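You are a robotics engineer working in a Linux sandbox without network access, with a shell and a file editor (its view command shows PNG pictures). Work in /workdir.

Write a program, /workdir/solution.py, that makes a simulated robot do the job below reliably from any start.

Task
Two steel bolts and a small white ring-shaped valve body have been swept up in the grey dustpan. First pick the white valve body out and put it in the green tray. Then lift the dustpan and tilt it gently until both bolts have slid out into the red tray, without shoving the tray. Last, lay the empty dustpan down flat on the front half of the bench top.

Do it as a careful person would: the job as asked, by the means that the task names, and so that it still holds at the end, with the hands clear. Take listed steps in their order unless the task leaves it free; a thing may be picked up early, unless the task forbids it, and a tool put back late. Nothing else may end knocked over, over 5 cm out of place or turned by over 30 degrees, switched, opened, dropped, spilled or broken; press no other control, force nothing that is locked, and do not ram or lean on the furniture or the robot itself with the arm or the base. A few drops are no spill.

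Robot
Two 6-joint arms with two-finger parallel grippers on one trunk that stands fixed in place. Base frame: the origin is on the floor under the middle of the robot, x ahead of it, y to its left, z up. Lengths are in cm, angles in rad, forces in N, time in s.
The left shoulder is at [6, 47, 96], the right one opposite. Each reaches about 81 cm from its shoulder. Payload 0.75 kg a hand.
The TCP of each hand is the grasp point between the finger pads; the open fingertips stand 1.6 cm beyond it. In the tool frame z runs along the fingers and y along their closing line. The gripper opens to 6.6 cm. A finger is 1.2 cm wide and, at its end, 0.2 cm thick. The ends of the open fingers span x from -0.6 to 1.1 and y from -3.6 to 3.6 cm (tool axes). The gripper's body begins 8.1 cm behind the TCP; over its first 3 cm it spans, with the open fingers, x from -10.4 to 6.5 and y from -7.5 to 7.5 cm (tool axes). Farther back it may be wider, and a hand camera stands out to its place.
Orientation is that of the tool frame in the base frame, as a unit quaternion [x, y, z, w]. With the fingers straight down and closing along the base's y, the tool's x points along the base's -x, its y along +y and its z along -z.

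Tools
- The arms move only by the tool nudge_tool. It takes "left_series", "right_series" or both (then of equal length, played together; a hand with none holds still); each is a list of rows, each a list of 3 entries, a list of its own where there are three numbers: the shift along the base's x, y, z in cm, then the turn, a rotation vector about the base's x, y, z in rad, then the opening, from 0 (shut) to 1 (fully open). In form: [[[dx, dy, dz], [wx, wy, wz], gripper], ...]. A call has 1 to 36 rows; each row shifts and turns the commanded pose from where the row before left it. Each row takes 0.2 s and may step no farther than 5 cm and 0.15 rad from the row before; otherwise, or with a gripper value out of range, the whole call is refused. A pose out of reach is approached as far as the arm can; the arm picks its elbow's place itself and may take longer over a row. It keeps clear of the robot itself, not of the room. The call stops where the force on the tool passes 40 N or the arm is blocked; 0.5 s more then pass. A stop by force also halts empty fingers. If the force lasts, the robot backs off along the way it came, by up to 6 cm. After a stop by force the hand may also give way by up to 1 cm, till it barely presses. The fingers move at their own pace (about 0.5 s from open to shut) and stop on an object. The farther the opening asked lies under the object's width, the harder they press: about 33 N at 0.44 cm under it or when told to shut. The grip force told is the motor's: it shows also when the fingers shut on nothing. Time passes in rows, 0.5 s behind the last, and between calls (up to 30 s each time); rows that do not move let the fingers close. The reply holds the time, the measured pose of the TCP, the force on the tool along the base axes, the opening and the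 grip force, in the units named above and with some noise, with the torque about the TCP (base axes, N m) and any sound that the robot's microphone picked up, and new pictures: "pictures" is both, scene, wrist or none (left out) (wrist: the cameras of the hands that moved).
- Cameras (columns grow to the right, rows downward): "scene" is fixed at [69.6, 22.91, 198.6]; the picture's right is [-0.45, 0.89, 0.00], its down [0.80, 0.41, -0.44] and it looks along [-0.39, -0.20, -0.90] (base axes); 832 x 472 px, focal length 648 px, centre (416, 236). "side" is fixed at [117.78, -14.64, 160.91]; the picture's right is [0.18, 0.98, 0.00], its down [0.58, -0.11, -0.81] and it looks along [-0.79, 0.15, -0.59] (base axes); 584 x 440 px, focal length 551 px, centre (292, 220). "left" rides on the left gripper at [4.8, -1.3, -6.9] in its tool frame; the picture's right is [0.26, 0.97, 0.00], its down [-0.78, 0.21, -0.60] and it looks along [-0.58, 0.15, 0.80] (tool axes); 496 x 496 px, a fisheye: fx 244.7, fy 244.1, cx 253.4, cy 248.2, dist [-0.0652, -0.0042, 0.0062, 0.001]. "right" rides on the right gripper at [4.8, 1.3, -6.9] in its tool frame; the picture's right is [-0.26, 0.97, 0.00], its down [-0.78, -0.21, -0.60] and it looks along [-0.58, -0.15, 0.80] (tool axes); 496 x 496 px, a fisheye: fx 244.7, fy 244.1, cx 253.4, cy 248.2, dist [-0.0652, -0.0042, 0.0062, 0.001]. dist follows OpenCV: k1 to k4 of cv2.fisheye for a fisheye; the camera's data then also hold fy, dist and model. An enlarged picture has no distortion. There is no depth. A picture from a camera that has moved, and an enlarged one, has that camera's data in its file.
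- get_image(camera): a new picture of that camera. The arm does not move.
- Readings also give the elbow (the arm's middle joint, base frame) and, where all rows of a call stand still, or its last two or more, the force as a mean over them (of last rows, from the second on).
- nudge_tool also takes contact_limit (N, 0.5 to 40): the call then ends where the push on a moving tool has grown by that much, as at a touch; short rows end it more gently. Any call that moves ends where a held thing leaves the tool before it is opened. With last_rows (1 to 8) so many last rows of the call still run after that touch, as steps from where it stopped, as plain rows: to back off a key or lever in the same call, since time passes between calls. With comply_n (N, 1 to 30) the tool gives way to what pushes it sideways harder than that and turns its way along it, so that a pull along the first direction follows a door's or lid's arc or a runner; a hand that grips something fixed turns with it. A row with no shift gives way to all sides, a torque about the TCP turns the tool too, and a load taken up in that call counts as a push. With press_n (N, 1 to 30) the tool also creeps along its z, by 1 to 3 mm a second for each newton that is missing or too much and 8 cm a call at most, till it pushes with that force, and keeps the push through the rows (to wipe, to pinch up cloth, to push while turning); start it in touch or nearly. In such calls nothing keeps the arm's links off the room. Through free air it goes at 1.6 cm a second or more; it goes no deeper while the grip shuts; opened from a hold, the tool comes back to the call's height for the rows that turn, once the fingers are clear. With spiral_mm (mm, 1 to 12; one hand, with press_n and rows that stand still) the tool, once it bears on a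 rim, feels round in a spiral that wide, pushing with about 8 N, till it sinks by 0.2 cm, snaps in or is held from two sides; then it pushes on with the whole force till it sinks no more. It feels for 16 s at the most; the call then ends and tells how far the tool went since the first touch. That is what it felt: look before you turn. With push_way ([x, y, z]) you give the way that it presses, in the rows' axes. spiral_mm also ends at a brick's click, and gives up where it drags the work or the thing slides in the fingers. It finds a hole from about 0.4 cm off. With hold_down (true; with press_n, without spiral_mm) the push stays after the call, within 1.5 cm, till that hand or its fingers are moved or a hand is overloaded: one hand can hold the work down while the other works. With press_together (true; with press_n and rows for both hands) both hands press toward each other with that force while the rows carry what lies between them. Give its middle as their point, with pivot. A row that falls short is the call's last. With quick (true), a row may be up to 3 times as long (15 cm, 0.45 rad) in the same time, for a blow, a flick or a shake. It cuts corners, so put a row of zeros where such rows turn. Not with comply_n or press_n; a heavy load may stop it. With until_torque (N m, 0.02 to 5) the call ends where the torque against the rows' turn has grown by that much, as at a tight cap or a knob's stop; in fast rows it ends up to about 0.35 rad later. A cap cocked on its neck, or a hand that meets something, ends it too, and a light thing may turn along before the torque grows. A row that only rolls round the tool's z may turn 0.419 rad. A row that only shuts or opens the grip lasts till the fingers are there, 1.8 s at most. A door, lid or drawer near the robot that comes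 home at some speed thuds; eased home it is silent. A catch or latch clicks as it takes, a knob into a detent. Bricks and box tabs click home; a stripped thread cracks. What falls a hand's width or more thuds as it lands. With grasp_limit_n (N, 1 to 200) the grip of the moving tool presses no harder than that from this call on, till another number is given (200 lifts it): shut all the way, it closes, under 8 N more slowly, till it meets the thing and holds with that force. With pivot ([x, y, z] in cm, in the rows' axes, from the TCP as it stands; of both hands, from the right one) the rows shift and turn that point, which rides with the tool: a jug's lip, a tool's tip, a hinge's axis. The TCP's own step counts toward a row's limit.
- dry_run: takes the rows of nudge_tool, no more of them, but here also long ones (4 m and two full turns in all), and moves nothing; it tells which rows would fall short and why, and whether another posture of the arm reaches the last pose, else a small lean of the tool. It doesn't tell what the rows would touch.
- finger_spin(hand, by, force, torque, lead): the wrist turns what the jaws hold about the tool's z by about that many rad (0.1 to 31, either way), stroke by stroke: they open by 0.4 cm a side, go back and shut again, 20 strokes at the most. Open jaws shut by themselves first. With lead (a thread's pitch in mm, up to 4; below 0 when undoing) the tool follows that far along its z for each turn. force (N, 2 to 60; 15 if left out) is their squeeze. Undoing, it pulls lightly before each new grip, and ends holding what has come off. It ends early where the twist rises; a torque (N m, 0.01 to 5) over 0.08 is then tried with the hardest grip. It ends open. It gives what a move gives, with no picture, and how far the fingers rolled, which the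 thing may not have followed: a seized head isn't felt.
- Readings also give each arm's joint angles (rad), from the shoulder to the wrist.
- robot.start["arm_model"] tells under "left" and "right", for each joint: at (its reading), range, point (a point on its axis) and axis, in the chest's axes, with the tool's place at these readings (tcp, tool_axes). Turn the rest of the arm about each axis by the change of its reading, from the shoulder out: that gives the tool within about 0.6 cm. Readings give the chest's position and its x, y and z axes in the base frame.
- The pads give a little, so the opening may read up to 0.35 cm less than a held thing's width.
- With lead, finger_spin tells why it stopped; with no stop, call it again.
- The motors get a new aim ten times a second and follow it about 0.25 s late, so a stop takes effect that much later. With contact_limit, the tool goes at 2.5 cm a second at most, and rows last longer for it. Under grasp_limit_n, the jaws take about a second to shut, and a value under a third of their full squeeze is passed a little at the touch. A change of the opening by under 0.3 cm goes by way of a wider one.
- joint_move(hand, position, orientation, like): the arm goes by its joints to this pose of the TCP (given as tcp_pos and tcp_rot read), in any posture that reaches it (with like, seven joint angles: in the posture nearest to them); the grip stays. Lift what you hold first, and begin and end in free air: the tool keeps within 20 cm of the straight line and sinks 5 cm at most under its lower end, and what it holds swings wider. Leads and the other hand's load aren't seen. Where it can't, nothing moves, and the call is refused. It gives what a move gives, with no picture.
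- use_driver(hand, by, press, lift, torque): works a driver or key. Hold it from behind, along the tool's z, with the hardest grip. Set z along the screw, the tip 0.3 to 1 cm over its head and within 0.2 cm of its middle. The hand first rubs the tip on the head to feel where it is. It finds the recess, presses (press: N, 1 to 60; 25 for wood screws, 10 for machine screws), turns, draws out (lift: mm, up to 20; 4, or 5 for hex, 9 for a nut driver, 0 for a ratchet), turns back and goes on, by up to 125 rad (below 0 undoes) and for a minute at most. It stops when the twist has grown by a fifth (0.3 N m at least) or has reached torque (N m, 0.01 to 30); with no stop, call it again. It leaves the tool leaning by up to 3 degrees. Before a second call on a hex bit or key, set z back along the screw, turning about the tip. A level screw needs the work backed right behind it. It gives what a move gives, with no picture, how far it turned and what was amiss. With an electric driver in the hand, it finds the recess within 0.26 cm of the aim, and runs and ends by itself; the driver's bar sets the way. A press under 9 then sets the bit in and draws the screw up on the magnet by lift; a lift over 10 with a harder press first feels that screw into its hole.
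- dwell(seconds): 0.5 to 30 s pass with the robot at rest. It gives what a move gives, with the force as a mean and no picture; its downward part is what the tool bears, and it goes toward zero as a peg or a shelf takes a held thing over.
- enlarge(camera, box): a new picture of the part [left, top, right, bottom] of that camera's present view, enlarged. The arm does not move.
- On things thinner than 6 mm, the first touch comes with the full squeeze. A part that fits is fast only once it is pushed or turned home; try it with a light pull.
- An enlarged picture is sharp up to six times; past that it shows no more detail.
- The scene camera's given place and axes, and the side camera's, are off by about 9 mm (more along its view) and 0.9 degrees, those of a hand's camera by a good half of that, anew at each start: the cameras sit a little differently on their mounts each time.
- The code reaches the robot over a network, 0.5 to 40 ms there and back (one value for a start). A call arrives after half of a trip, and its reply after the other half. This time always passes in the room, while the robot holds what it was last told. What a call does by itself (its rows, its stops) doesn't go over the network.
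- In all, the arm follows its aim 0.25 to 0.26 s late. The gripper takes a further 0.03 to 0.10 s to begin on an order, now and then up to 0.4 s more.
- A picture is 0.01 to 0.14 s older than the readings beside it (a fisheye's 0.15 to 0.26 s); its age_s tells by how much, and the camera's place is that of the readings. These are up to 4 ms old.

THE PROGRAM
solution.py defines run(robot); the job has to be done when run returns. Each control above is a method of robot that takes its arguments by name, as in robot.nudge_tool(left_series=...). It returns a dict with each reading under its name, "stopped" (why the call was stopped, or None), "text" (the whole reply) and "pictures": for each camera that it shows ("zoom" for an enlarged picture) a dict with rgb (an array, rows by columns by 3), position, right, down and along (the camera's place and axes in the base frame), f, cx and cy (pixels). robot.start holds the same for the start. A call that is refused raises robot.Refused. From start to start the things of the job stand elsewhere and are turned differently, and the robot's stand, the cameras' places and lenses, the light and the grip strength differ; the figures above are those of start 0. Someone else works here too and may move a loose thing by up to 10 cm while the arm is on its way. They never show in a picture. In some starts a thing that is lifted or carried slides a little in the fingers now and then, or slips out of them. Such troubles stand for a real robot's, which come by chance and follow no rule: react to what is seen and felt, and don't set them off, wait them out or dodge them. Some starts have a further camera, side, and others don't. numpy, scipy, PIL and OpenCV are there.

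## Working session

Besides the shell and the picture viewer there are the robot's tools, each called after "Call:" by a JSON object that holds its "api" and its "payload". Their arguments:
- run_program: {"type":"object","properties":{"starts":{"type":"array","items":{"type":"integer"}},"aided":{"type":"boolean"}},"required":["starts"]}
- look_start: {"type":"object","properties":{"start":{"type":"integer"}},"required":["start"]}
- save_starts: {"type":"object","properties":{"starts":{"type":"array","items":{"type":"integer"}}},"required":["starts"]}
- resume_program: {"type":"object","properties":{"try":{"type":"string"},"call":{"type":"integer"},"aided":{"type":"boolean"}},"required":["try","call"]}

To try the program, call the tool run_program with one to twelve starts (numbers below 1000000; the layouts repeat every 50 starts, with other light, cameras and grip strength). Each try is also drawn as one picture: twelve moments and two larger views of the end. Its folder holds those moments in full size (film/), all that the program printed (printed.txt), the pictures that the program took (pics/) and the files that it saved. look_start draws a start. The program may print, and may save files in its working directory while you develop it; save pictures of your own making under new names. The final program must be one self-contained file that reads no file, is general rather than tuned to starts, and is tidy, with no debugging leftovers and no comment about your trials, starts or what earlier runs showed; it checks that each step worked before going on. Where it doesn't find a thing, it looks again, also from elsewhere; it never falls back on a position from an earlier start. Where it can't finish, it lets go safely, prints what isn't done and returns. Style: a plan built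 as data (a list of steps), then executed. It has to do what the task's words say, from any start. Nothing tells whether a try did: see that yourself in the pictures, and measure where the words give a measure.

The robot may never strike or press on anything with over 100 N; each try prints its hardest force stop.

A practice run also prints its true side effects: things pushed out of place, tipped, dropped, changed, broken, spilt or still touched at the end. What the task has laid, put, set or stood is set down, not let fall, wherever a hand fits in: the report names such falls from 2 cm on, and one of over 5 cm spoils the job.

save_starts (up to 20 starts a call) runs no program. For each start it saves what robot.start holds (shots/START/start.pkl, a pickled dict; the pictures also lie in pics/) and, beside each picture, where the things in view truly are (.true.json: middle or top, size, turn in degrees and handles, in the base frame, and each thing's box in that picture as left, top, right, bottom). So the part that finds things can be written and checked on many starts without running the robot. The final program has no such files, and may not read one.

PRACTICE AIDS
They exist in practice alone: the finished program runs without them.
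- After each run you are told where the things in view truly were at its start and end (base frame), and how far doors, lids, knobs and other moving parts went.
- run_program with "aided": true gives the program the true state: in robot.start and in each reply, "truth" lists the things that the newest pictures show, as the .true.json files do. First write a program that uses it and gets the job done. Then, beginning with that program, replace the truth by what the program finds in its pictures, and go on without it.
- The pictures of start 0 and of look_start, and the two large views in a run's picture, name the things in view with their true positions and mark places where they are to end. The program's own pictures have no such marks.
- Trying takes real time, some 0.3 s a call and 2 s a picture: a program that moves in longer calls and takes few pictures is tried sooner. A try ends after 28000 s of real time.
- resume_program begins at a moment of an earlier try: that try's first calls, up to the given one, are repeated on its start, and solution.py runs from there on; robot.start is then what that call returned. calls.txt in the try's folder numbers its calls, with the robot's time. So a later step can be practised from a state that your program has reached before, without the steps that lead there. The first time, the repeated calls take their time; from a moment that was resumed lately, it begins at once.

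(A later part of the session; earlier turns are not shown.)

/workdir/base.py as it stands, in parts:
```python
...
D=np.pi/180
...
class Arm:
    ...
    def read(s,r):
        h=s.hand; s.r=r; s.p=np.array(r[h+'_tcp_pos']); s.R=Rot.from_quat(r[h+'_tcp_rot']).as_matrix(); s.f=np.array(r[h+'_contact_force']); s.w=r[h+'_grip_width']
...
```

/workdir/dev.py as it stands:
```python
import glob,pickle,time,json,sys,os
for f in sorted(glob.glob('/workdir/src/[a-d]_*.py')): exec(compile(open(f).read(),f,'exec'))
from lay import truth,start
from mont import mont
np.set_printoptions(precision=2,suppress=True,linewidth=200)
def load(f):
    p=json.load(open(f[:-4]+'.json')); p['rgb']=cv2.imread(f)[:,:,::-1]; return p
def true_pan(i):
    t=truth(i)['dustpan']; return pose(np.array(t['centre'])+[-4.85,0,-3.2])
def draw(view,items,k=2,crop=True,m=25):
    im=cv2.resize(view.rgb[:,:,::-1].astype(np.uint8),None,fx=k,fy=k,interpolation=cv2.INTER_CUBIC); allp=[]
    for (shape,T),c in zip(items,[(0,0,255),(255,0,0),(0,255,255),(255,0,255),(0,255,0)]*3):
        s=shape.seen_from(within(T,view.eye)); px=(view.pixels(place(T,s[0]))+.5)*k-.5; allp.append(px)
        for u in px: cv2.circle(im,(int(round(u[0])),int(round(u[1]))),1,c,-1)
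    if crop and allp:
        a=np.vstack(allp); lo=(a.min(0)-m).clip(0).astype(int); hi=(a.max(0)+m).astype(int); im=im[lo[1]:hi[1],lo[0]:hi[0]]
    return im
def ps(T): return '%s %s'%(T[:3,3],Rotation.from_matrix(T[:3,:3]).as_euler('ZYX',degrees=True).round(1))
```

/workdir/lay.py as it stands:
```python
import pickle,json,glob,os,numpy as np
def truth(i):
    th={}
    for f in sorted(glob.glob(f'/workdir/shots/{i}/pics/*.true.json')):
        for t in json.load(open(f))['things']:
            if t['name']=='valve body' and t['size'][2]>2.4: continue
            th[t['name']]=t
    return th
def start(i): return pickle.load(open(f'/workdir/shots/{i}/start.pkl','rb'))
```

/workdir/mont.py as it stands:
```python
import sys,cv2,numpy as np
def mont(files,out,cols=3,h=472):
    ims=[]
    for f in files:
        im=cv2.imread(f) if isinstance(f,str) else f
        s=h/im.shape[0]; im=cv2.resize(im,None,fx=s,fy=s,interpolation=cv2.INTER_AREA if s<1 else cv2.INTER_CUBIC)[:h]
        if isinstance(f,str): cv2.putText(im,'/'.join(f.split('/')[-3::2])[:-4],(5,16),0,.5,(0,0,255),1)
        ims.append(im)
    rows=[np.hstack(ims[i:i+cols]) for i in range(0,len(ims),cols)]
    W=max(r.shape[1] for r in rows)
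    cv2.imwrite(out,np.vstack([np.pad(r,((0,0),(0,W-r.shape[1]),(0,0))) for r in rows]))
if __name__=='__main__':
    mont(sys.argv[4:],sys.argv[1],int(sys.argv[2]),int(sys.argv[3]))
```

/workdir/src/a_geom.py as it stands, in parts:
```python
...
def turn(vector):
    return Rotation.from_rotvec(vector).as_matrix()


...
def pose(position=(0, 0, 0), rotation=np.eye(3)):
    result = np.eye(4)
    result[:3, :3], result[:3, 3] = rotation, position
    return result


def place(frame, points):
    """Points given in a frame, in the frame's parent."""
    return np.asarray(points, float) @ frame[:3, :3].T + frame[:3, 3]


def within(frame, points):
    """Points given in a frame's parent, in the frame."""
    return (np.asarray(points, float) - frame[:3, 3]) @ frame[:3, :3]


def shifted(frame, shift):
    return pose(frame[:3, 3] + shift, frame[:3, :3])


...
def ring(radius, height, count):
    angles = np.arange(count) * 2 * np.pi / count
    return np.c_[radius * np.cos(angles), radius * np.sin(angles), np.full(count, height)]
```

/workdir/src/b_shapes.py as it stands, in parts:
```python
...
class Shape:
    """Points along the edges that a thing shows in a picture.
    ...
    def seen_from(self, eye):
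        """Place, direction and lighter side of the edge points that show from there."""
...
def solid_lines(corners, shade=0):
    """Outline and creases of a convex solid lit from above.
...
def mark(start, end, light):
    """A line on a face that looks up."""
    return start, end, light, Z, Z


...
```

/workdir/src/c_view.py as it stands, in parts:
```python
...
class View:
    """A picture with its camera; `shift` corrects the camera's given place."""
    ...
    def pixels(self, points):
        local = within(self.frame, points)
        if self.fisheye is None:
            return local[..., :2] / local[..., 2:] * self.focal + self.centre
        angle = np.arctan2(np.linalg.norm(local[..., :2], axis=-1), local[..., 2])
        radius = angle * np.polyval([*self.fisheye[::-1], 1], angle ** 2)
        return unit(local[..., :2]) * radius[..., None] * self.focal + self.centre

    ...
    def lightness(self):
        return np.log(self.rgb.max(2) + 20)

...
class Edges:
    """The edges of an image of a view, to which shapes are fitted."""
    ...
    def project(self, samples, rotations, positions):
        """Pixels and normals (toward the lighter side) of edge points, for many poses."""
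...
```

View /workdir/pics/m1.png

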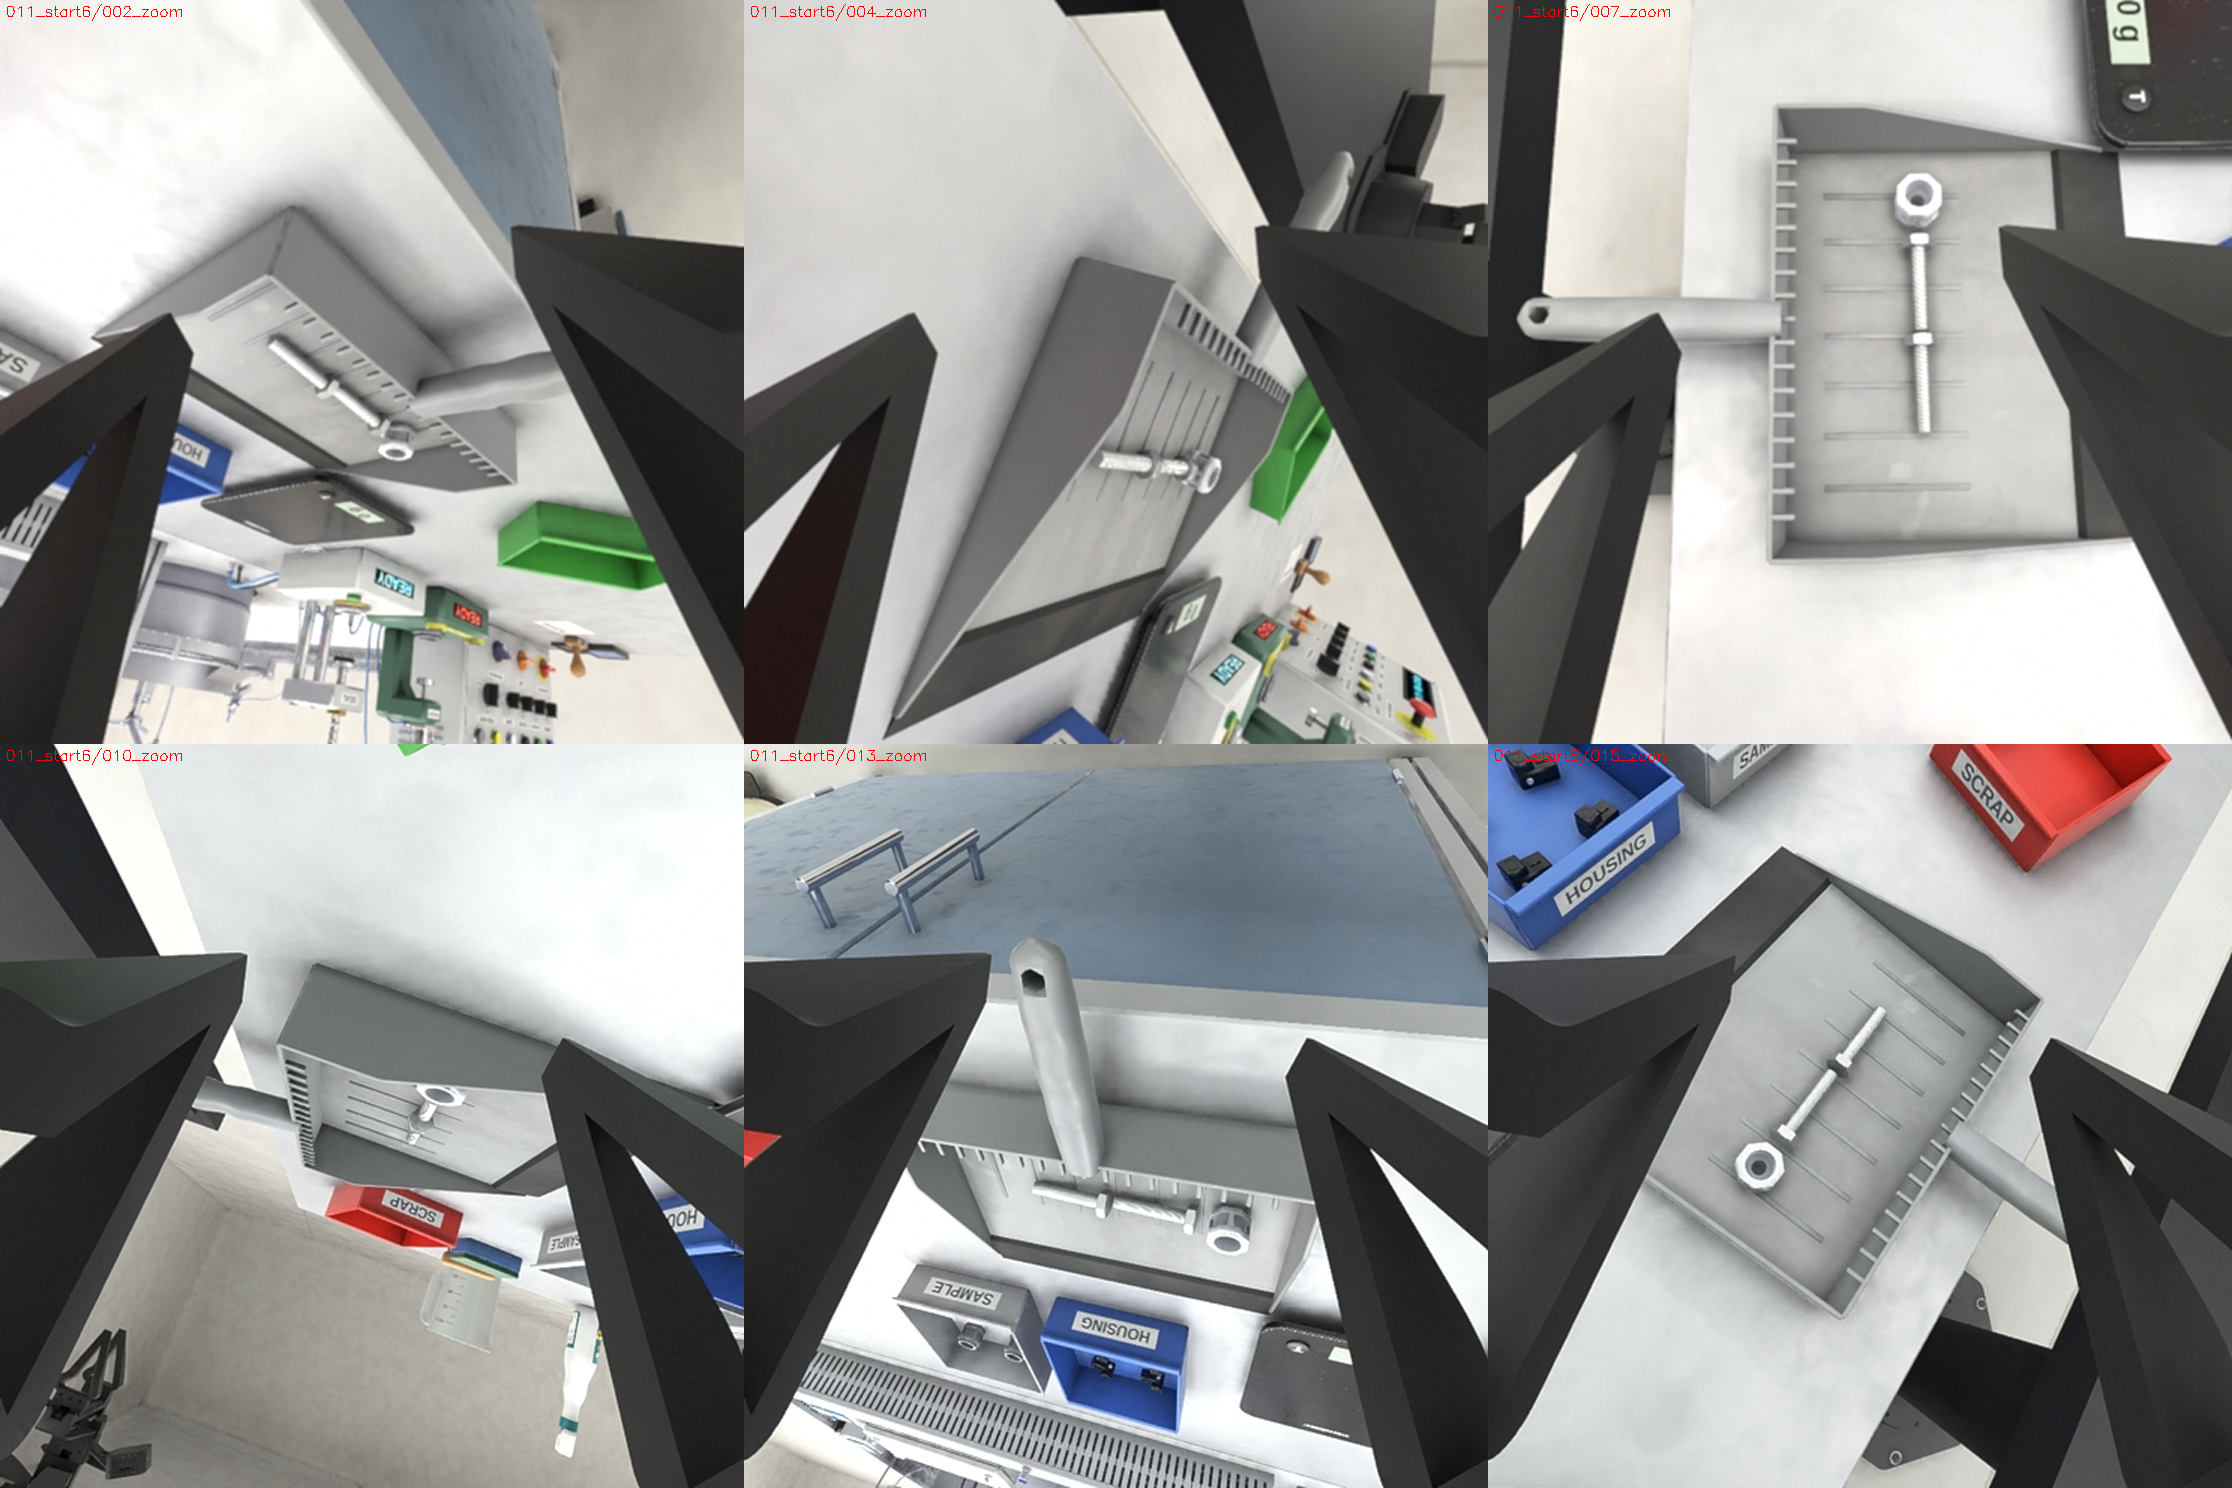

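```bash
cd /workdir; cat > pba.py <<'E'
from dev import *
from scipy.optimize import least_squares
P0=dict(Wb=12,Wbb=12,xb=0,zb=0.1,H=4.6,xf=5.4,Wf=12,Hf=4.6,xe=21,We=12,ze=.4,L=22,WL=12,ls=17.3,Wls=12,r0=3,r1=11,sp=3,xv=8.65,hx=-12.3,hz=5.3,tx=1.2,ty=10,tz=4.4,zl=.05,zv=2.7,yv=8)
def pts(p):
    d={}
    for s,n in((1,'L'),(-1,'R')):
        d['bt'+n]=(0,s*p['Wb'],p['H']); d['bb'+n]=(p['xb'],s*p['Wbb'],p['zb']); d['fl'+n]=(p['xf'],s*p['Wf'],p['Hf']); d['we'+n]=(p['xe'],s*p['We'],p['ze']); d['lf'+n]=(p['L'],s*p['WL'],p['zl']); d['ls'+n]=(p['ls'],s*p['Wls'],.35); d['t'+n]=(p['tx'],s*p['ty'],p['tz'])
    for k in range(-3,4): d['a%d'%k]=(p['r0'],k*p['sp'],.38); d['b%d'%k]=(p['r1'],k*p['sp'],.38)
    d['v']=(p['xv'],p['yv'],p['zv']); d['h']=(p['hx'],0,p['hz']); return d
O={'007':((1488,0),dict(btL=(1774,104),btR=(1769,562),flL=(1866,105),weL=(2101,150),lfL=(2117,153),lsL=(2050,151),lsR=(2077,539),a3=(1824,197),b3=(1961,195),a2=(1824,242),a0=(1824,336),v=(1919,195),h=(1517,318),tL=(1796,141),tR=(1794,517),**{'a-3':(1825,488),'b-3':(1970,486),'a-2':(1824,436)})),
'002':((0,0),dict(btR=(272,274),bbR=(292,207),btL=(517,484),bbL=(517,420),flL=(458,491),flR=(189,313),lfR=(93,337),lsL=(345,467),v=(395,449),lfL=(315,468),**{'b-3':(210,318)})),
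'004':((744,0),dict(bbR=(1078,257),btR=(1174,281),flR=(1123,402),weR=(897,717),lfR=(889,735),lsL=(1164,568),btL=(1291,398),v=(1211,474),lfL=(1146,606))),
'010':((0,744),dict(bbL=(316,965),btL=(277,1044),flL=(410,1080),btR=(303,1168),flR=(371,1184),lsR=(492,1186),lfR=(541,1197),v=(442,1097))),
'013':((744,744),dict(lsR=(990,1238),lfR=(1003,1257),lsL=(1275,1286),lfL=(1272,1313),v=(1228,1238),h=(1030,938),**{'b-3':(1007,1196)})),
'015':((1488,744),dict(lfR=(1783,847),lsR=(1830,883),flR=(1982,951),btR=(2043,999),btL=(1843,1319),v=(1760,1166),a3=(1823,1241),b3=(1712,1157),**{'a-3':(1965,1034),'b-3':(1874,962)}))}
V={k:View(load(f'runs/011_start6/pics/{k}_zoom.png')) for k in O}; g=true_pan(6); K=list(P0); x0=np.r_[[P0[k] for k in K],np.zeros(36)]
def res(x):
    p=dict(zip(K,x)); d=pts(p); r=[(x[:len(K)]-x0[:len(K)])*.3,[(p['yv']-8)*100]]
    for i,(k,(off,o)) in enumerate(O.items()):
        s=x[len(K)+6*i:][:6]; T=g@pose(s[:3],turn(s[3:]))
        r.append((V[k].pixels(place(T,[d[n] for n in o]))-((np.array(list(o.values()))-off+.5)/1.5-.5)).ravel())
    return np.concatenate(r)
s=least_squares(res,x0,loss='soft_l1'); print({k:round(float(v),2) for k,v in zip(K,s.x)}); print(s.fun[len(K)+1:].round(1)); print(s.x[len(K):].reshape(6,6)*[1,1,1,57,57,57])
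E
python3 pba.py
```

```text
{'Wb': 12.21, 'Wbb': 12.18, 'xb': -0.01, 'zb': 0.12, 'H': 4.89, 'xf': 5.23, 'Wf': 12.31, 'Hf': 4.7, 'xe': 20.65, 'We': 12.39, 'ze': -0.06, 'L': 21.59, 'WL': 12.27, 'ls': 17.1, 'Wls': 12.08, 'r0': 2.43, 'r1': 10.96, 'sp': 3.02, 'xv': 8.22, 'hx': -12.61, 'hz': 5.87, 'tx': 1.22, 'ty': 10.07, 'tz': 4.83, 'zl': -0.18, 'zv': 2.56, 'yv': 8.0}
[  0.2   0.6  -0.2   0.3   1.5  -0.2   0.7  -0.3  -1.   -0.6   0.5  -0.1   0.2  -0.8  -0.2  -0.1  -2.2   0.3  -0.1   0.1   0.    0.4   0.1   0.1   0.1  -0.5   0.    0.   -0.    0.   -0.4   0.1  -0.2
   0.2   0.2   0.2  -1.7   0.5   0.7  -0.8   0.1  -0.8  -1.4   3.5  -1.6  -0.    6.7  -1.3  -1.9   0.2   2.7  -1.7   0.5   1.3   2.1  -0.1  -0.3   1.3   0.5   0.2   0.4  -1.6  -1.3   2.3  -0.   -0.4
   0.3   0.    1.   -0.5  -0.5  -4.9   0.2   0.7  -2.5   6.    0.2  -0.5   0.7   1.2 -15.1   0.1   0.2  -0.4  -8.8   1.    1.4  -0.3  -0.4   0.2   0.6  -0.9   0.6  -1.7  -0.1   0.5   0.7   2.1  -0.5
  -1.4  -0.3  -0.2   0.1  -0.1  -0.4   0.8  -0.5   0.3   0.1   0.    1.3   0.1   0.4  -0.   -0.4  -0.1   1.   -0.1   0.1  -0.5  -0.5   0.4  -0.7   0.2  -0.4  -0.2]
[[-0.3   1.23  1.75  4.77  0.79  1.24]
 [-0.44 -0.14 -0.97  1.11  2.01  1.97]
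 [ 1.98  0.82  3.57  8.02 -1.35 -1.04]
 [ 0.94 -0.86 -2.03  0.79  0.07  0.19]
 [ 1.29  0.21 -0.94 -1.24 -2.62  2.25]
 [ 0.33 -1.4  -1.15 -0.6   0.57  1.71]]
```

```bash
cd /workdir; cat > ba.py <<'E'
from dev import *
P0=dict(wall=(4.75,.3),thick=(.2,.03),flat=(5.3,.5),wend=(20.7,.3),wendz=(.35,.2),ls=(17.08,.3),lsz=(.35,.1),L=(21.62,.3),Lz=(.03,.05),lh=(12.15,.2),hend=(-12.62,.2),hroot=(.5,.2),bw=(4.8,.3),r0=(2.45,.01),r1=(10.95,.01),rz=(.42,.2),rw=(.13,.05),tz=(4.7,.3),ty=(10.07,.2),tw=(.1,.05),W=(12.2,.001),sp=(3.0,.1),Wf=(12.2,.1))
for i,v in enumerate([(4.36,1.05,.98),(4.6,1.22,1.05),(4.8,1.2,1.),(5.22,1.13,1.03),(5.35,1.08,.9),(5.5,.27,.3)]):
    for k,x in zip('zwt',v): P0[f'{k}{i}']=(x,.15)
names=list(P0); th=np.array([P0[k][0] for k in names]); sig=np.array([P0[k][1] for k in names])
def parts(th):
    p=type('P',(),dict(zip(names,th))); inner=p.W-p.thick
    xs=[p.hroot,-3.3,-6.8,-9.8,p.hend+.9,p.hend]
    handle=np.array([(x,w*c,h+t*s) for x,(h,w,t) in zip(xs,th[-18:].reshape(6,3)) for c,s,_ in ring(1,0,12)])
    sides=[np.array([(x,sd*y,z) for y in(inner,p.W) for x,z in [(0,0),(0,p.wall),(p.flat,p.wall),(p.wend,p.wendz),(p.wend,0)]]) for sd in(-1,1)]
    back=box([0,p.thick],(-12.1,12.1),(0,p.bw)); fl=box([.1,p.ls],(-12.1,12.1),(-.1,.25))
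    marks=[mark((p.ls,-11.9,p.lsz),(p.ls,11.9,p.lsz),-X),mark((p.L,-p.lh,p.Lz),(p.L,p.lh,p.Lz),X)]+[mark((p.ls,sd*inner,p.lsz),(p.wend,sd*inner,.1),sd*Y) for sd in(-1,1)]
    marks+=[mark((p.r0,k*p.sp+s*p.rw,p.rz),(p.r1,k*p.sp+s*p.rw,p.rz),s*Y) for k in(-3,-2,2,3) for s in(-1,1)]
    marks+=[mark((.3,y+s*p.tw,p.tz),(1.1,y+s*p.tw,p.tz),-s*Y) for y in np.linspace(-p.ty,p.ty,17) if abs(y)>2 for s in(-1,1)]
    return handle,back,sides,fl,marks
def build(th,spacing=.6):
    handle,back,sides,fl,marks=parts(th); lines=solid_lines(handle)+sum((solid_lines(w,1) for w in [back,*sides]),[])+marks
    S=Shape(lines,[handle,back,*sides,fl],spacing=spacing); S.lines=np.array(lines,float); return S
def corners(th):
    handle,back,sides,fl,marks=parts(th); return np.vstack([handle,back,*sides,np.array(marks,float)[:,:2].reshape(-1,3)])
def deriv(th,S,P):
    C=corners(th); dC=np.array([(corners(th+1e-3*e)-C)/1e-3 for e in np.eye(len(th))])
    a,b=S.lines[:,0],S.lines[:,1]; ia=np.linalg.norm(a[:,None]-C,axis=-1).argmin(1); ib=np.linalg.norm(b[:,None]-C,axis=-1).argmin(1)
    t=(((P[:,None]-a)*(b-a)).sum(-1)/((b-a)**2).sum(-1)).clip(0,1); j=np.linalg.norm(a+t[...,None]*(b-a)-P[:,None],axis=-1).argmin(1); t=t[np.arange(len(P)),j][:,None]
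    return dC[:,ia[j]]*(1-t)+dC[:,ib[j]]*t
if __name__=='__main__':
  F=[('011_start6',['002_zoom','004_zoom','007_zoom','010_zoom','013_zoom','015_zoom']),('003_start0',['001_zoom','002_zoom','003_zoom','000_right']),('004_start0',['020_right']),('006_start0',['003_right','014_right']),('007_start0',['002_right','026_right']),('008_start0',['003_left','018_right']),('009_start6',['002_zoom','003_left']),('010_start0',['006_zoom','020_right'])]
  S=build(th); D=[]
  for r,fs in F:
    for f in fs:
        v=View(load(f'runs/{r}/pics/{f}.png'))
        E=Edges(v,v.lightness()); g=shifted(true_pan(int(r.split('start')[1])),[.4,0,0]); near=np.linalg.norm(v.eye-g[:3,3])<60
        T,sh=E.fit(S,g,[1,1,1,.05,.05,.05] if near else [1.5,1.5,1.5,.01,.01,.01],within(g,v.eye) if near else LIP/2,tries=5000); D.append([r+f,v,E,T])
  def meas(E,S,T,reach):
    s=S.seen_from(within(T,E.view.eye)); px,n=E.project(s,T[None,:3,:3],T[None,:3,3]); px,n=px[0],n[0]
    o=np.arange(-reach,reach+.1,.25); line=px[:,None]+o[:,None]*n[:,None]
    a=sum(ndimage.map_coordinates(sl,[line[...,1],line[...,0]],order=1)*n[:,[k]] for k,sl in enumerate(E.slopes))
    a=ndimage.gaussian_filter1d(np.where(s[2].any(1)[:,None],a,abs(a)),2)
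    pk=a*np.exp(-.5*(o/reach)**2)*(a>=ndimage.maximum_filter1d(a,3,mode='constant',cval=np.inf)); ok=pk.max(1)>.6*E.weakest
    return s[0][ok],s[1][ok],px[ok],n[ok],o[pk.argmax(1)][ok]
  th0=th.copy()
  for it,reach in enumerate([5,4,4,3,3,3,2,2,2]):
    S=build(th); Hh=np.diag(1/sig**2); b=-(th-th0)/sig**2; st=[];rr=[]
    for d in D:
        nm,v,E,T=d; P,A,px,n,m=meas(E,S,T,reach)
        Jt=((v.pixels(place(T,P+1e-3*deriv(th,S,P)))-px)*n).sum(-1).T/1e-3
        mk=lambda x,T=T: T@pose(x[:3],turn(x[3:]*.05))
        Jp=np.array([((v.pixels(place(mk(.01*x),P))-px)*n).sum(1)/.01 for x in np.eye(6)]).T
        w=1/(1+(m/(.4*reach))**2); App=Jp.T*w@Jp+np.eye(6); Apt=Jp.T*w@Jt; bp=Jp.T*w@m
        Hh+=Jt.T*w@Jt-Apt.T@np.linalg.solve(App,Apt); b+=Jt.T*w@m-Apt.T@np.linalg.solve(App,bp); st.append((App,Apt,bp,mk)); rr.append(np.mean(abs(m)))
    dth=np.linalg.solve(Hh,b); th=th+dth
    for d,(App,Apt,bp,mk) in zip(D,st): d[3]=mk(np.linalg.solve(App,bp-Apt@dth))
  print(np.array(rr)); print({k:round(float(x),2) for k,x in zip(names,th)})
  S=build(th)
  for d in D: print(d[0],ps(d[3]))
  pickle.dump((th,[(d[0],d[3]) for d in D]),open('th.pkl','wb')); mont([draw(d[1],[(S,d[3])]) for d in D if 'zoom' in d[0]][:8],'pics/b.png',4,600)
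E
time python3 ba.py
```

```text
[0.41 0.38 0.42 0.39 0.33 0.39 0.4  0.41 0.43 0.39 0.34 0.32 0.28 0.5  0.45 0.39 0.48 0.4  0.35 0.44 0.43]
{'wall': 4.78, 'thick': 0.02, 'flat': 5.11, 'wend': 20.86, 'wendz': 0.24, 'ls': 17.03, 'lsz': 0.55, 'L': 21.63, 'Lz': 0.08, 'lh': 12.15, 'hend': -12.78, 'hroot': 0.58, 'bw': 4.77, 'r0': 2.45, 'r1': 10.95, 'rz': 0.46, 'rw': 0.27, 'tz': 4.93, 'ty': 10.09, 'tw': 0.15, 'W': 12.2, 'sp': 3.03, 'Wf': 12.2, 'z0': 4.32, 'w0': 1.06, 't0': 1.0, 'z1': 4.61, 'w1': 1.26, 't1': 1.11, 'z2': 4.7, 'w2': 1.19, 't2': 0.95, 'z3': 5.18, 'w3': 1.13, 't3': 1.19, 'z4': 5.28, 'w4': 1.07, 't4': 0.96, 'z5': 5.5, 'w5': 0.14, 't5': 0.34}
011_start6002_zoom [38.36 -6.4  87.29] [1.7 2.8 1. ]
011_start6004_zoom [41.17 -5.6  91.77] [-0.6  0.6  8.1]
011_start6007_zoom [38.81 -4.7  89.6 ] [1.3 1.1 4.3]
011_start6010_zoom [39.89 -7.22 85.75] [0.1 0.5 0.7]
011_start6013_zoom [40.43 -5.8  87.21] [ 1.8 -1.7 -0.6]
011_start6015_zoom [39.51 -7.28 87.04] [1.5 1.1 0.3]
003_start0001_zoom [38.03 -1.48 86.73] [ 0.1  1.7 -0.5]
003_start0002_zoom [37.88 -2.23 85.81] [ 0.4  0.6 -0.4]
003_start0003_zoom [39.43 -2.96 88.14] [ 1.5  2.4 -3. ]
003_start0000_right [39.64 -3.02 88.05] [ 1.1 -1.4 -3.7]
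004_start0020_right [39.61 -1.97 88.65] [ 1.6 -2.2 -4. ]
006_start0003_right [39.9  -0.5  89.03] [ 0.6 -3.1 -2.4]
006_start0014_right [39.7  -0.66 88.65] [ 0.8 -3.  -2.7]
007_start0002_right [39.34  0.58 89.66] [ 1.3 -2.8 -2.5]
007_start0026_right [38.    0.06 89.07] [ 0.7 -1.8 -2.2]
008_start0003_left [38.49  0.22 87.59] [0.  1.4 1.3]
008_start0018_right [39.74 -1.49 89.84] [ 0.7 -4.5 -1.7]
009_start6002_zoom [42.14 -5.68 85.54] [ 0.1 -3.   0.4]
009_start6003_left [40.78 -6.2  86.73] [ 0.7 -0.   0.3]
010_start0006_zoom [39.99  0.1  87.5 ] [-0.3  0.7  0.3]
010_start0020_right [39.34 -0.21 89.57] [ 2.  -2.5 -0.8]
real	0m28.952s
user	0m37.133s
sys	0m1.110s
```

View /workdir/pics/b.png

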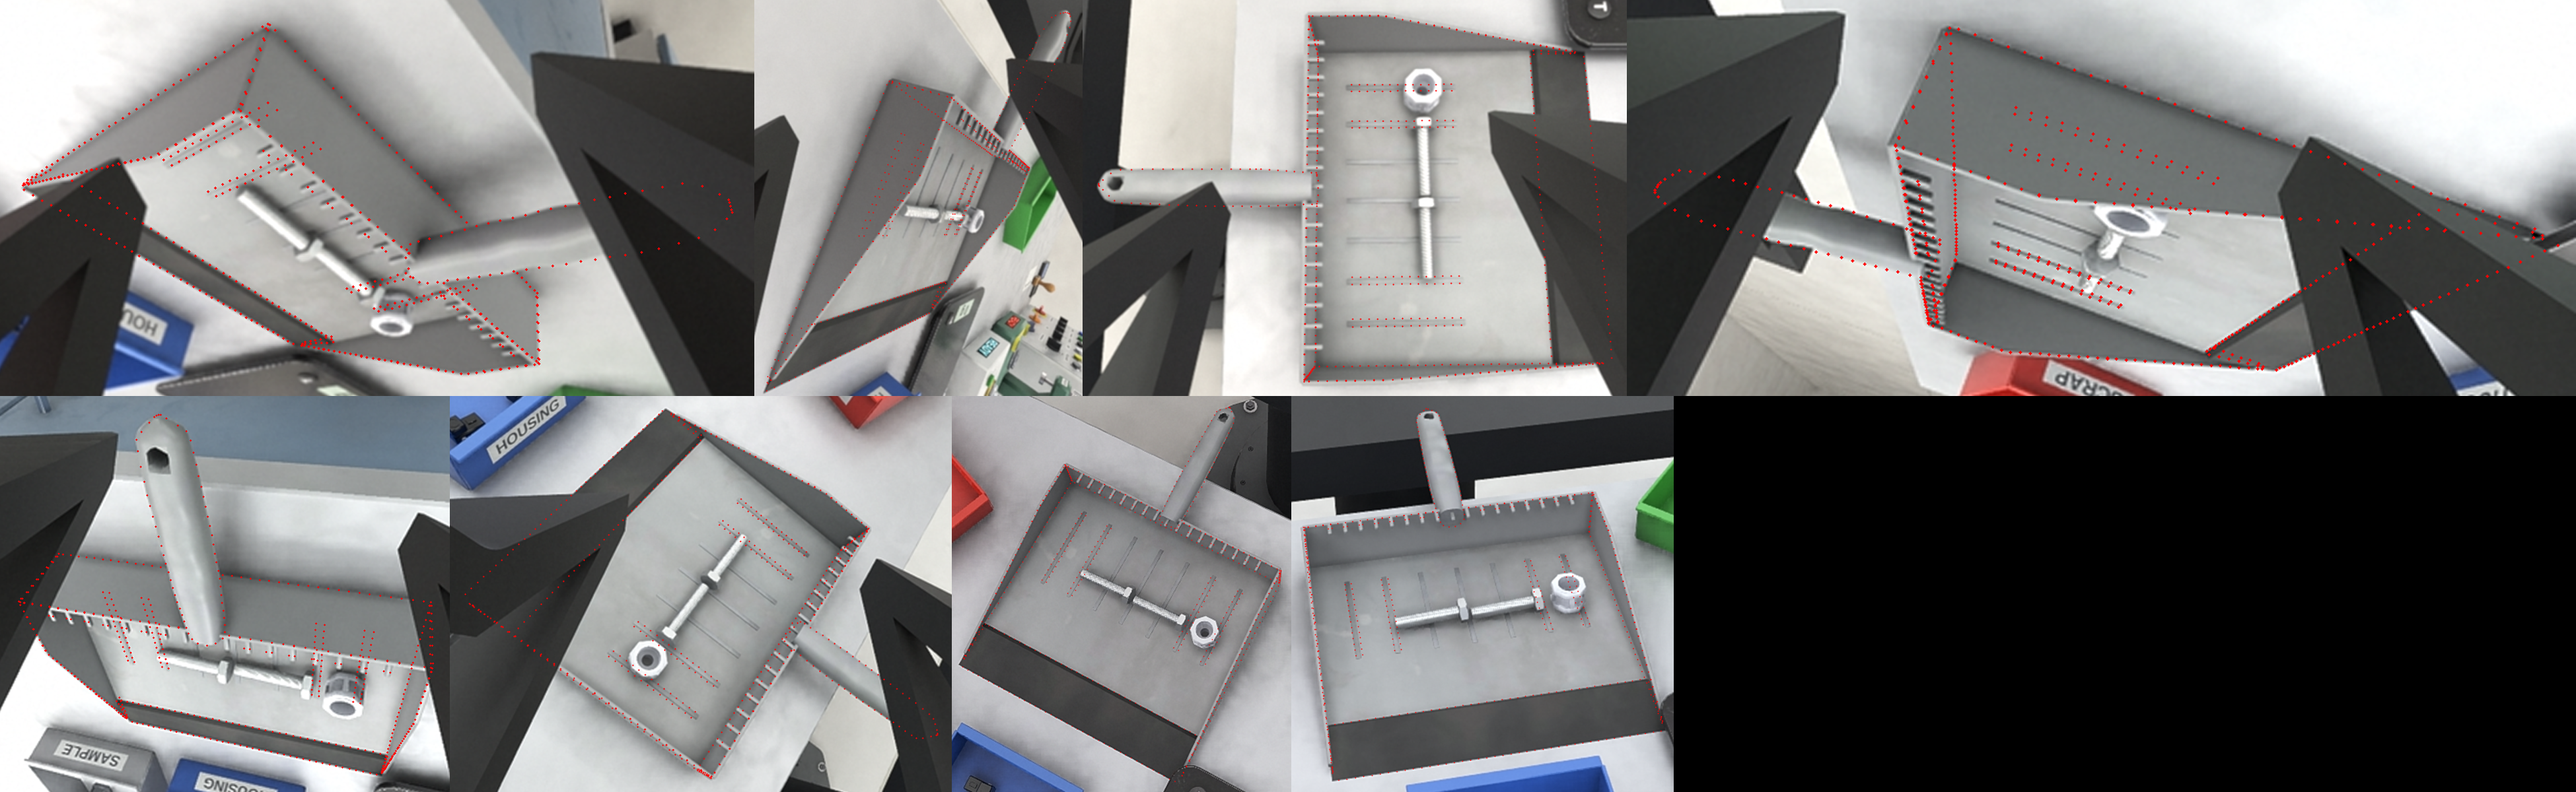

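```bash
cd /workdir; cat > t1.py <<'E'
from ba import *
th,Ts=pickle.load(open('th.pkl','rb')); Ts=dict(Ts); th[1]=.2; S=build(th)
v=View(load('runs/009_start6/pics/002_zoom.png')); T=Ts['009_start6002_zoom']; E=Edges(v,v.lightness())
T2,sh=E.fit(S,pose(T[:3,3]),[1,1,1,.003,.003,.02],LIP/2); print(ps(T2),sh,v.eye)
T3,sh=E.fit(S,T,[.1,.1,.1,.003,.003,.002],LIP/2); print(ps(T3),sh)
def dr(T):
    k=4; im=cv2.resize(v.rgb[:,:,::-1].astype(np.uint8),None,fx=k,fy=k,interpolation=cv2.INTER_CUBIC); s=S.seen_from(within(T,v.eye)); px=(v.pixels(place(T,s[0]))+.5)*k-.5
    for u in px: cv2.circle(im,(int(round(u[0])),int(round(u[1]))),2,(0,0,255),-1)
    lo=(px.min(0)-20).clip(0).astype(int); hi=(px.max(0)+20).astype(int); return im[lo[1]:hi[1],lo[0]:hi[0]]
mont([dr(T3),dr(T2)],'pics/b.png',2,1400)
E
python3 t1.py
```

```text
[41.72 -5.63 87.58] [ 0.1 -0.4  0.1] 0.7219430485762144 [ 23.93  -2.09 209.81]
[42.15 -5.68 85.59] [ 0.1 -2.8  0.3] 0.7085427135678392
```

View /workdir/pics/b.png

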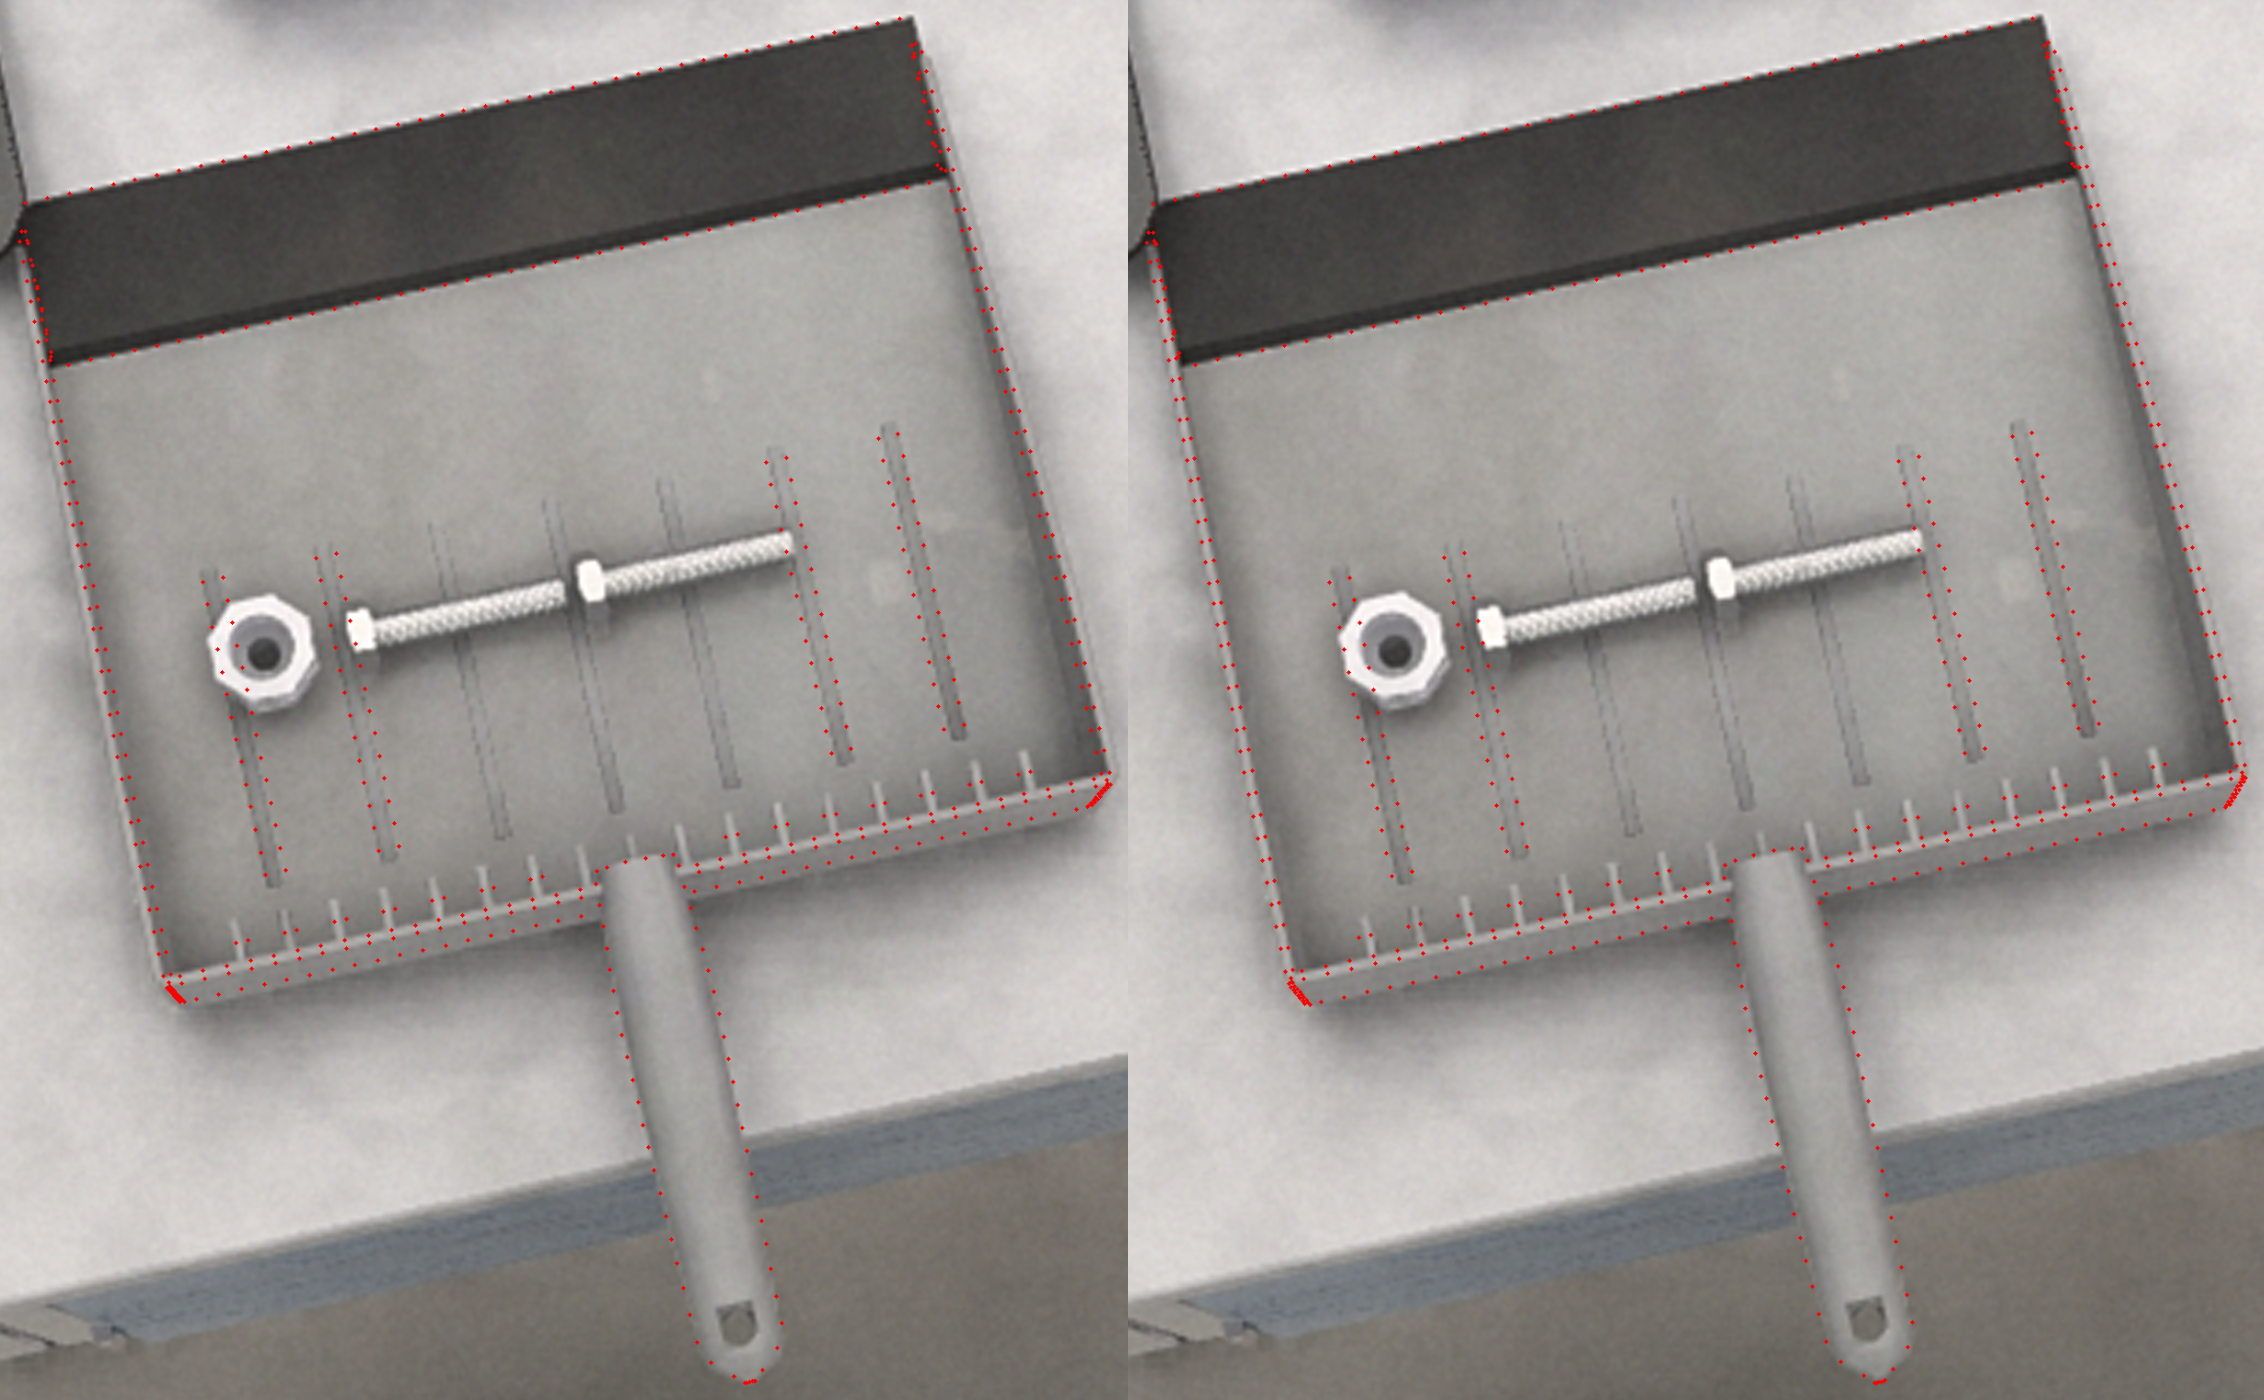

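```bash
cd /workdir; python3 - <<'E'
s=open('ba.py').read()
a=s.index('P0=dict'); b=s.index('def deriv')
s=s[:a]+'''P0=dict(wall=(4.72,.3),thick=(.25,.05),flat=(5.3,.5),wend=(20.8,.01),wendz=(.3,.2),ls=(17.08,.3),lsz=(.45,.1),L=(21.62,.3),Lz=(.05,.05),hend=(-12.35,.2),hroot=(.8,.2),bw=(4.75,.3),r0=(2.65,.01),r1=(11.05,.01),rz=(.42,.2),rw=(.2,.05),tz=(4.75,.3),ty=(10.,.2),tw=(.12,.05),sp=(3.0,.1),Wf=(12.0,.1),Wb=(12.25,.1),xb=(0,.2),xo=(0,.1))
for i,v in enumerate([(4.3,1.05,.98),(4.55,1.22,1.05),(4.7,1.2,1.),(5.15,1.13,1.1),(5.25,1.06,.9),(5.45,.2,.3)]):
    for k,x in zip('zwt',v): P0[f'{k}{i}']=(x,.15)
names=list(P0); th=np.array([P0[k][0] for k in names]); sig=np.array([P0[k][1] for k in names])
def parts(th):
    p=type('P',(),dict(zip(names,th))); W=12+p.thick
    xs=[p.hroot,-3.0,-6.5,-9.5,p.hend+.9,p.hend]; O=np.zeros(3)
    handle=np.array([(x,w*c,h+t*s) for x,(h,w,t) in zip(xs,th[-18:].reshape(6,3)) for c,s,_ in ring(1,0,12)])
    sides=[np.array([(x,sd*y,z) for y in(12.05,12.15) for x,z in [(0.1,0),(0.1,p.wall),(p.flat,p.wall),(p.wend,p.wendz),(p.wend,0)]]) for sd in(-1,1)]
    back=box([0.1,.2],(-12.1,12.1),(0,p.bw))
    marks=[mark((p.ls,-11.9,p.lsz),(p.ls,11.9,p.lsz),-X),mark((p.L,-12,p.Lz),(p.L,12,p.Lz),X),mark((.25,-11.9,p.bw),(.25,11.9,p.bw),-X),((p.xo,-12,p.bw),(p.xo,12,p.bw),X+Z,-X,-X),((p.xb,-12,0),(p.xb,12,0),O,-X,-X)]
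    for sd in(-1,1):
        pr=[(0.3,p.wall),(p.flat,p.wall),(p.wend,p.wendz)]
        for (x,z),(x2,z2) in zip(pr,pr[1:]):
            e=(p.Wf-12)*(x2>10)
            marks+=[mark((x,sd*12,z),(x2,sd*(12+e),z2),sd*Y),((x,sd*W,z),(x2,sd*(W+e),z2),Z-sd*Y,sd*Y,sd*Y)]
        marks+=[((0.2,sd*p.Wb,0),(p.wend,sd*(p.Wb+p.Wf-12),0),O,sd*Y,sd*Y)]
    marks+=[mark((p.r0,k*p.sp+s*p.rw,p.rz),(p.r1,k*p.sp+s*p.rw,p.rz),s*Y) for k in(-3,3) for s in(-1,1)]
    marks+=[mark((.5,y+s*p.tw,p.tz),(1.3,y+s*p.tw,p.tz),-s*Y) for y in np.linspace(-p.ty,p.ty,17) if abs(y)>2 for s in(-1,1)]
    return handle,back,sides,marks
def build(th,spacing=.6):
    handle,back,sides,marks=parts(th); lines=solid_lines(handle)+marks
    S=Shape(lines,[handle,back,*sides],spacing=spacing); S.lines=np.array(lines,float); return S
def corners(th):
    handle,back,sides,marks=parts(th); return np.vstack([handle,np.array(marks,float)[:,:2].reshape(-1,3)])
'''+s[b:]
s=s.replace("[.4,0,0]","[.2,0,0]")
open('ba.py','w').write(s)
E
time python3 ba.py
```

```text
[0.44 0.4  0.25 0.35 0.33 0.3  0.2  0.21 0.44 0.33 0.31 0.32 0.28 0.41 0.34 0.34 0.5  0.17 0.27 0.25 0.43]
{'wall': 4.84, 'thick': 0.26, 'flat': 5.13, 'wend': 20.8, 'wendz': 0.28, 'ls': 17.09, 'lsz': 0.51, 'L': 21.67, 'Lz': 0.04, 'hend': -12.64, 'hroot': 0.61, 'bw': 4.82, 'r0': 2.65, 'r1': 11.05, 'rz': 0.42, 'rw': 0.25, 'tz': 4.88, 'ty': 10.03, 'tw': 0.15, 'sp': 3.01, 'Wf': 12.0, 'Wb': 12.25, 'xb': 0.0, 'xo': -0.09, 'z0': 4.26, 'w0': 1.06, 't0': 1.01, 'z1': 4.58, 'w1': 1.25, 't1': 1.11, 'z2': 4.63, 'w2': 1.18, 't2': 0.88, 'z3': 5.16, 'w3': 1.12, 't3': 1.19, 'z4': 5.31, 'w4': 1.06, 't4': 1.02, 'z5': 5.43, 'w5': 0.16, 't5': 0.07}
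011_start6002_zoom [38.53 -6.31 87.2 ] [1.8 2.8 1.1]
011_start6004_zoom [41.   -5.72 91.82] [-0.5  0.4  8. ]
011_start6007_zoom [38.65 -4.82 89.95] [1.3 1.1 4.3]
011_start6010_zoom [39.74 -7.12 85.79] [0.2 0.3 0.7]
011_start6013_zoom [40.27 -5.71 87.38] [ 1.7 -1.5 -0.5]
011_start6015_zoom [39.35 -7.32 87.07] [ 1.6  0.6 -0. ]
003_start0001_zoom [38.08 -1.36 87.28] [-0.1  0.5  0.2]
003_start0002_zoom [38.68 -2.36 86.59] [ 0.3 -0.3 -0.3]
003_start0003_zoom [39.32 -3.02 88.4 ] [ 1.6  2.  -3.1]
003_start0000_right [39.61 -3.08 88.25] [ 0.9 -0.9 -3.6]
004_start0020_right [39.47 -1.96 88.77] [ 1.6 -2.  -4. ]
006_start0003_right [39.82 -0.49 89.13] [ 0.7 -2.9 -2.4]
006_start0014_right [39.67 -0.64 88.73] [ 0.7 -2.8 -2.7]
007_start0002_right [39.49  0.53 89.64] [ 1.  -2.9 -2.5]
007_start0026_right [38.93  0.01 89.03] [ 0.1 -3.2 -2.3]
008_start0003_left [38.55  0.15 87.55] [-0.1  1.4  0.9]
008_start0018_right [39.66 -1.51 89.86] [ 0.7 -4.7 -1.7]
009_start6002_zoom [41.72 -5.63 87.45] [ 0.1 -0.7  0.2]
009_start6003_left [40.6  -6.2  86.79] [ 0.7 -0.4  0.5]
010_start0006_zoom [39.69  0.17 87.66] [0.1 0.5 0.7]
010_start0020_right [39.37  0.33 89.56] [ 2.4 -2.2 -0.7]
real	0m25.092s
user	0m30.276s
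sys	0m1.247s
```

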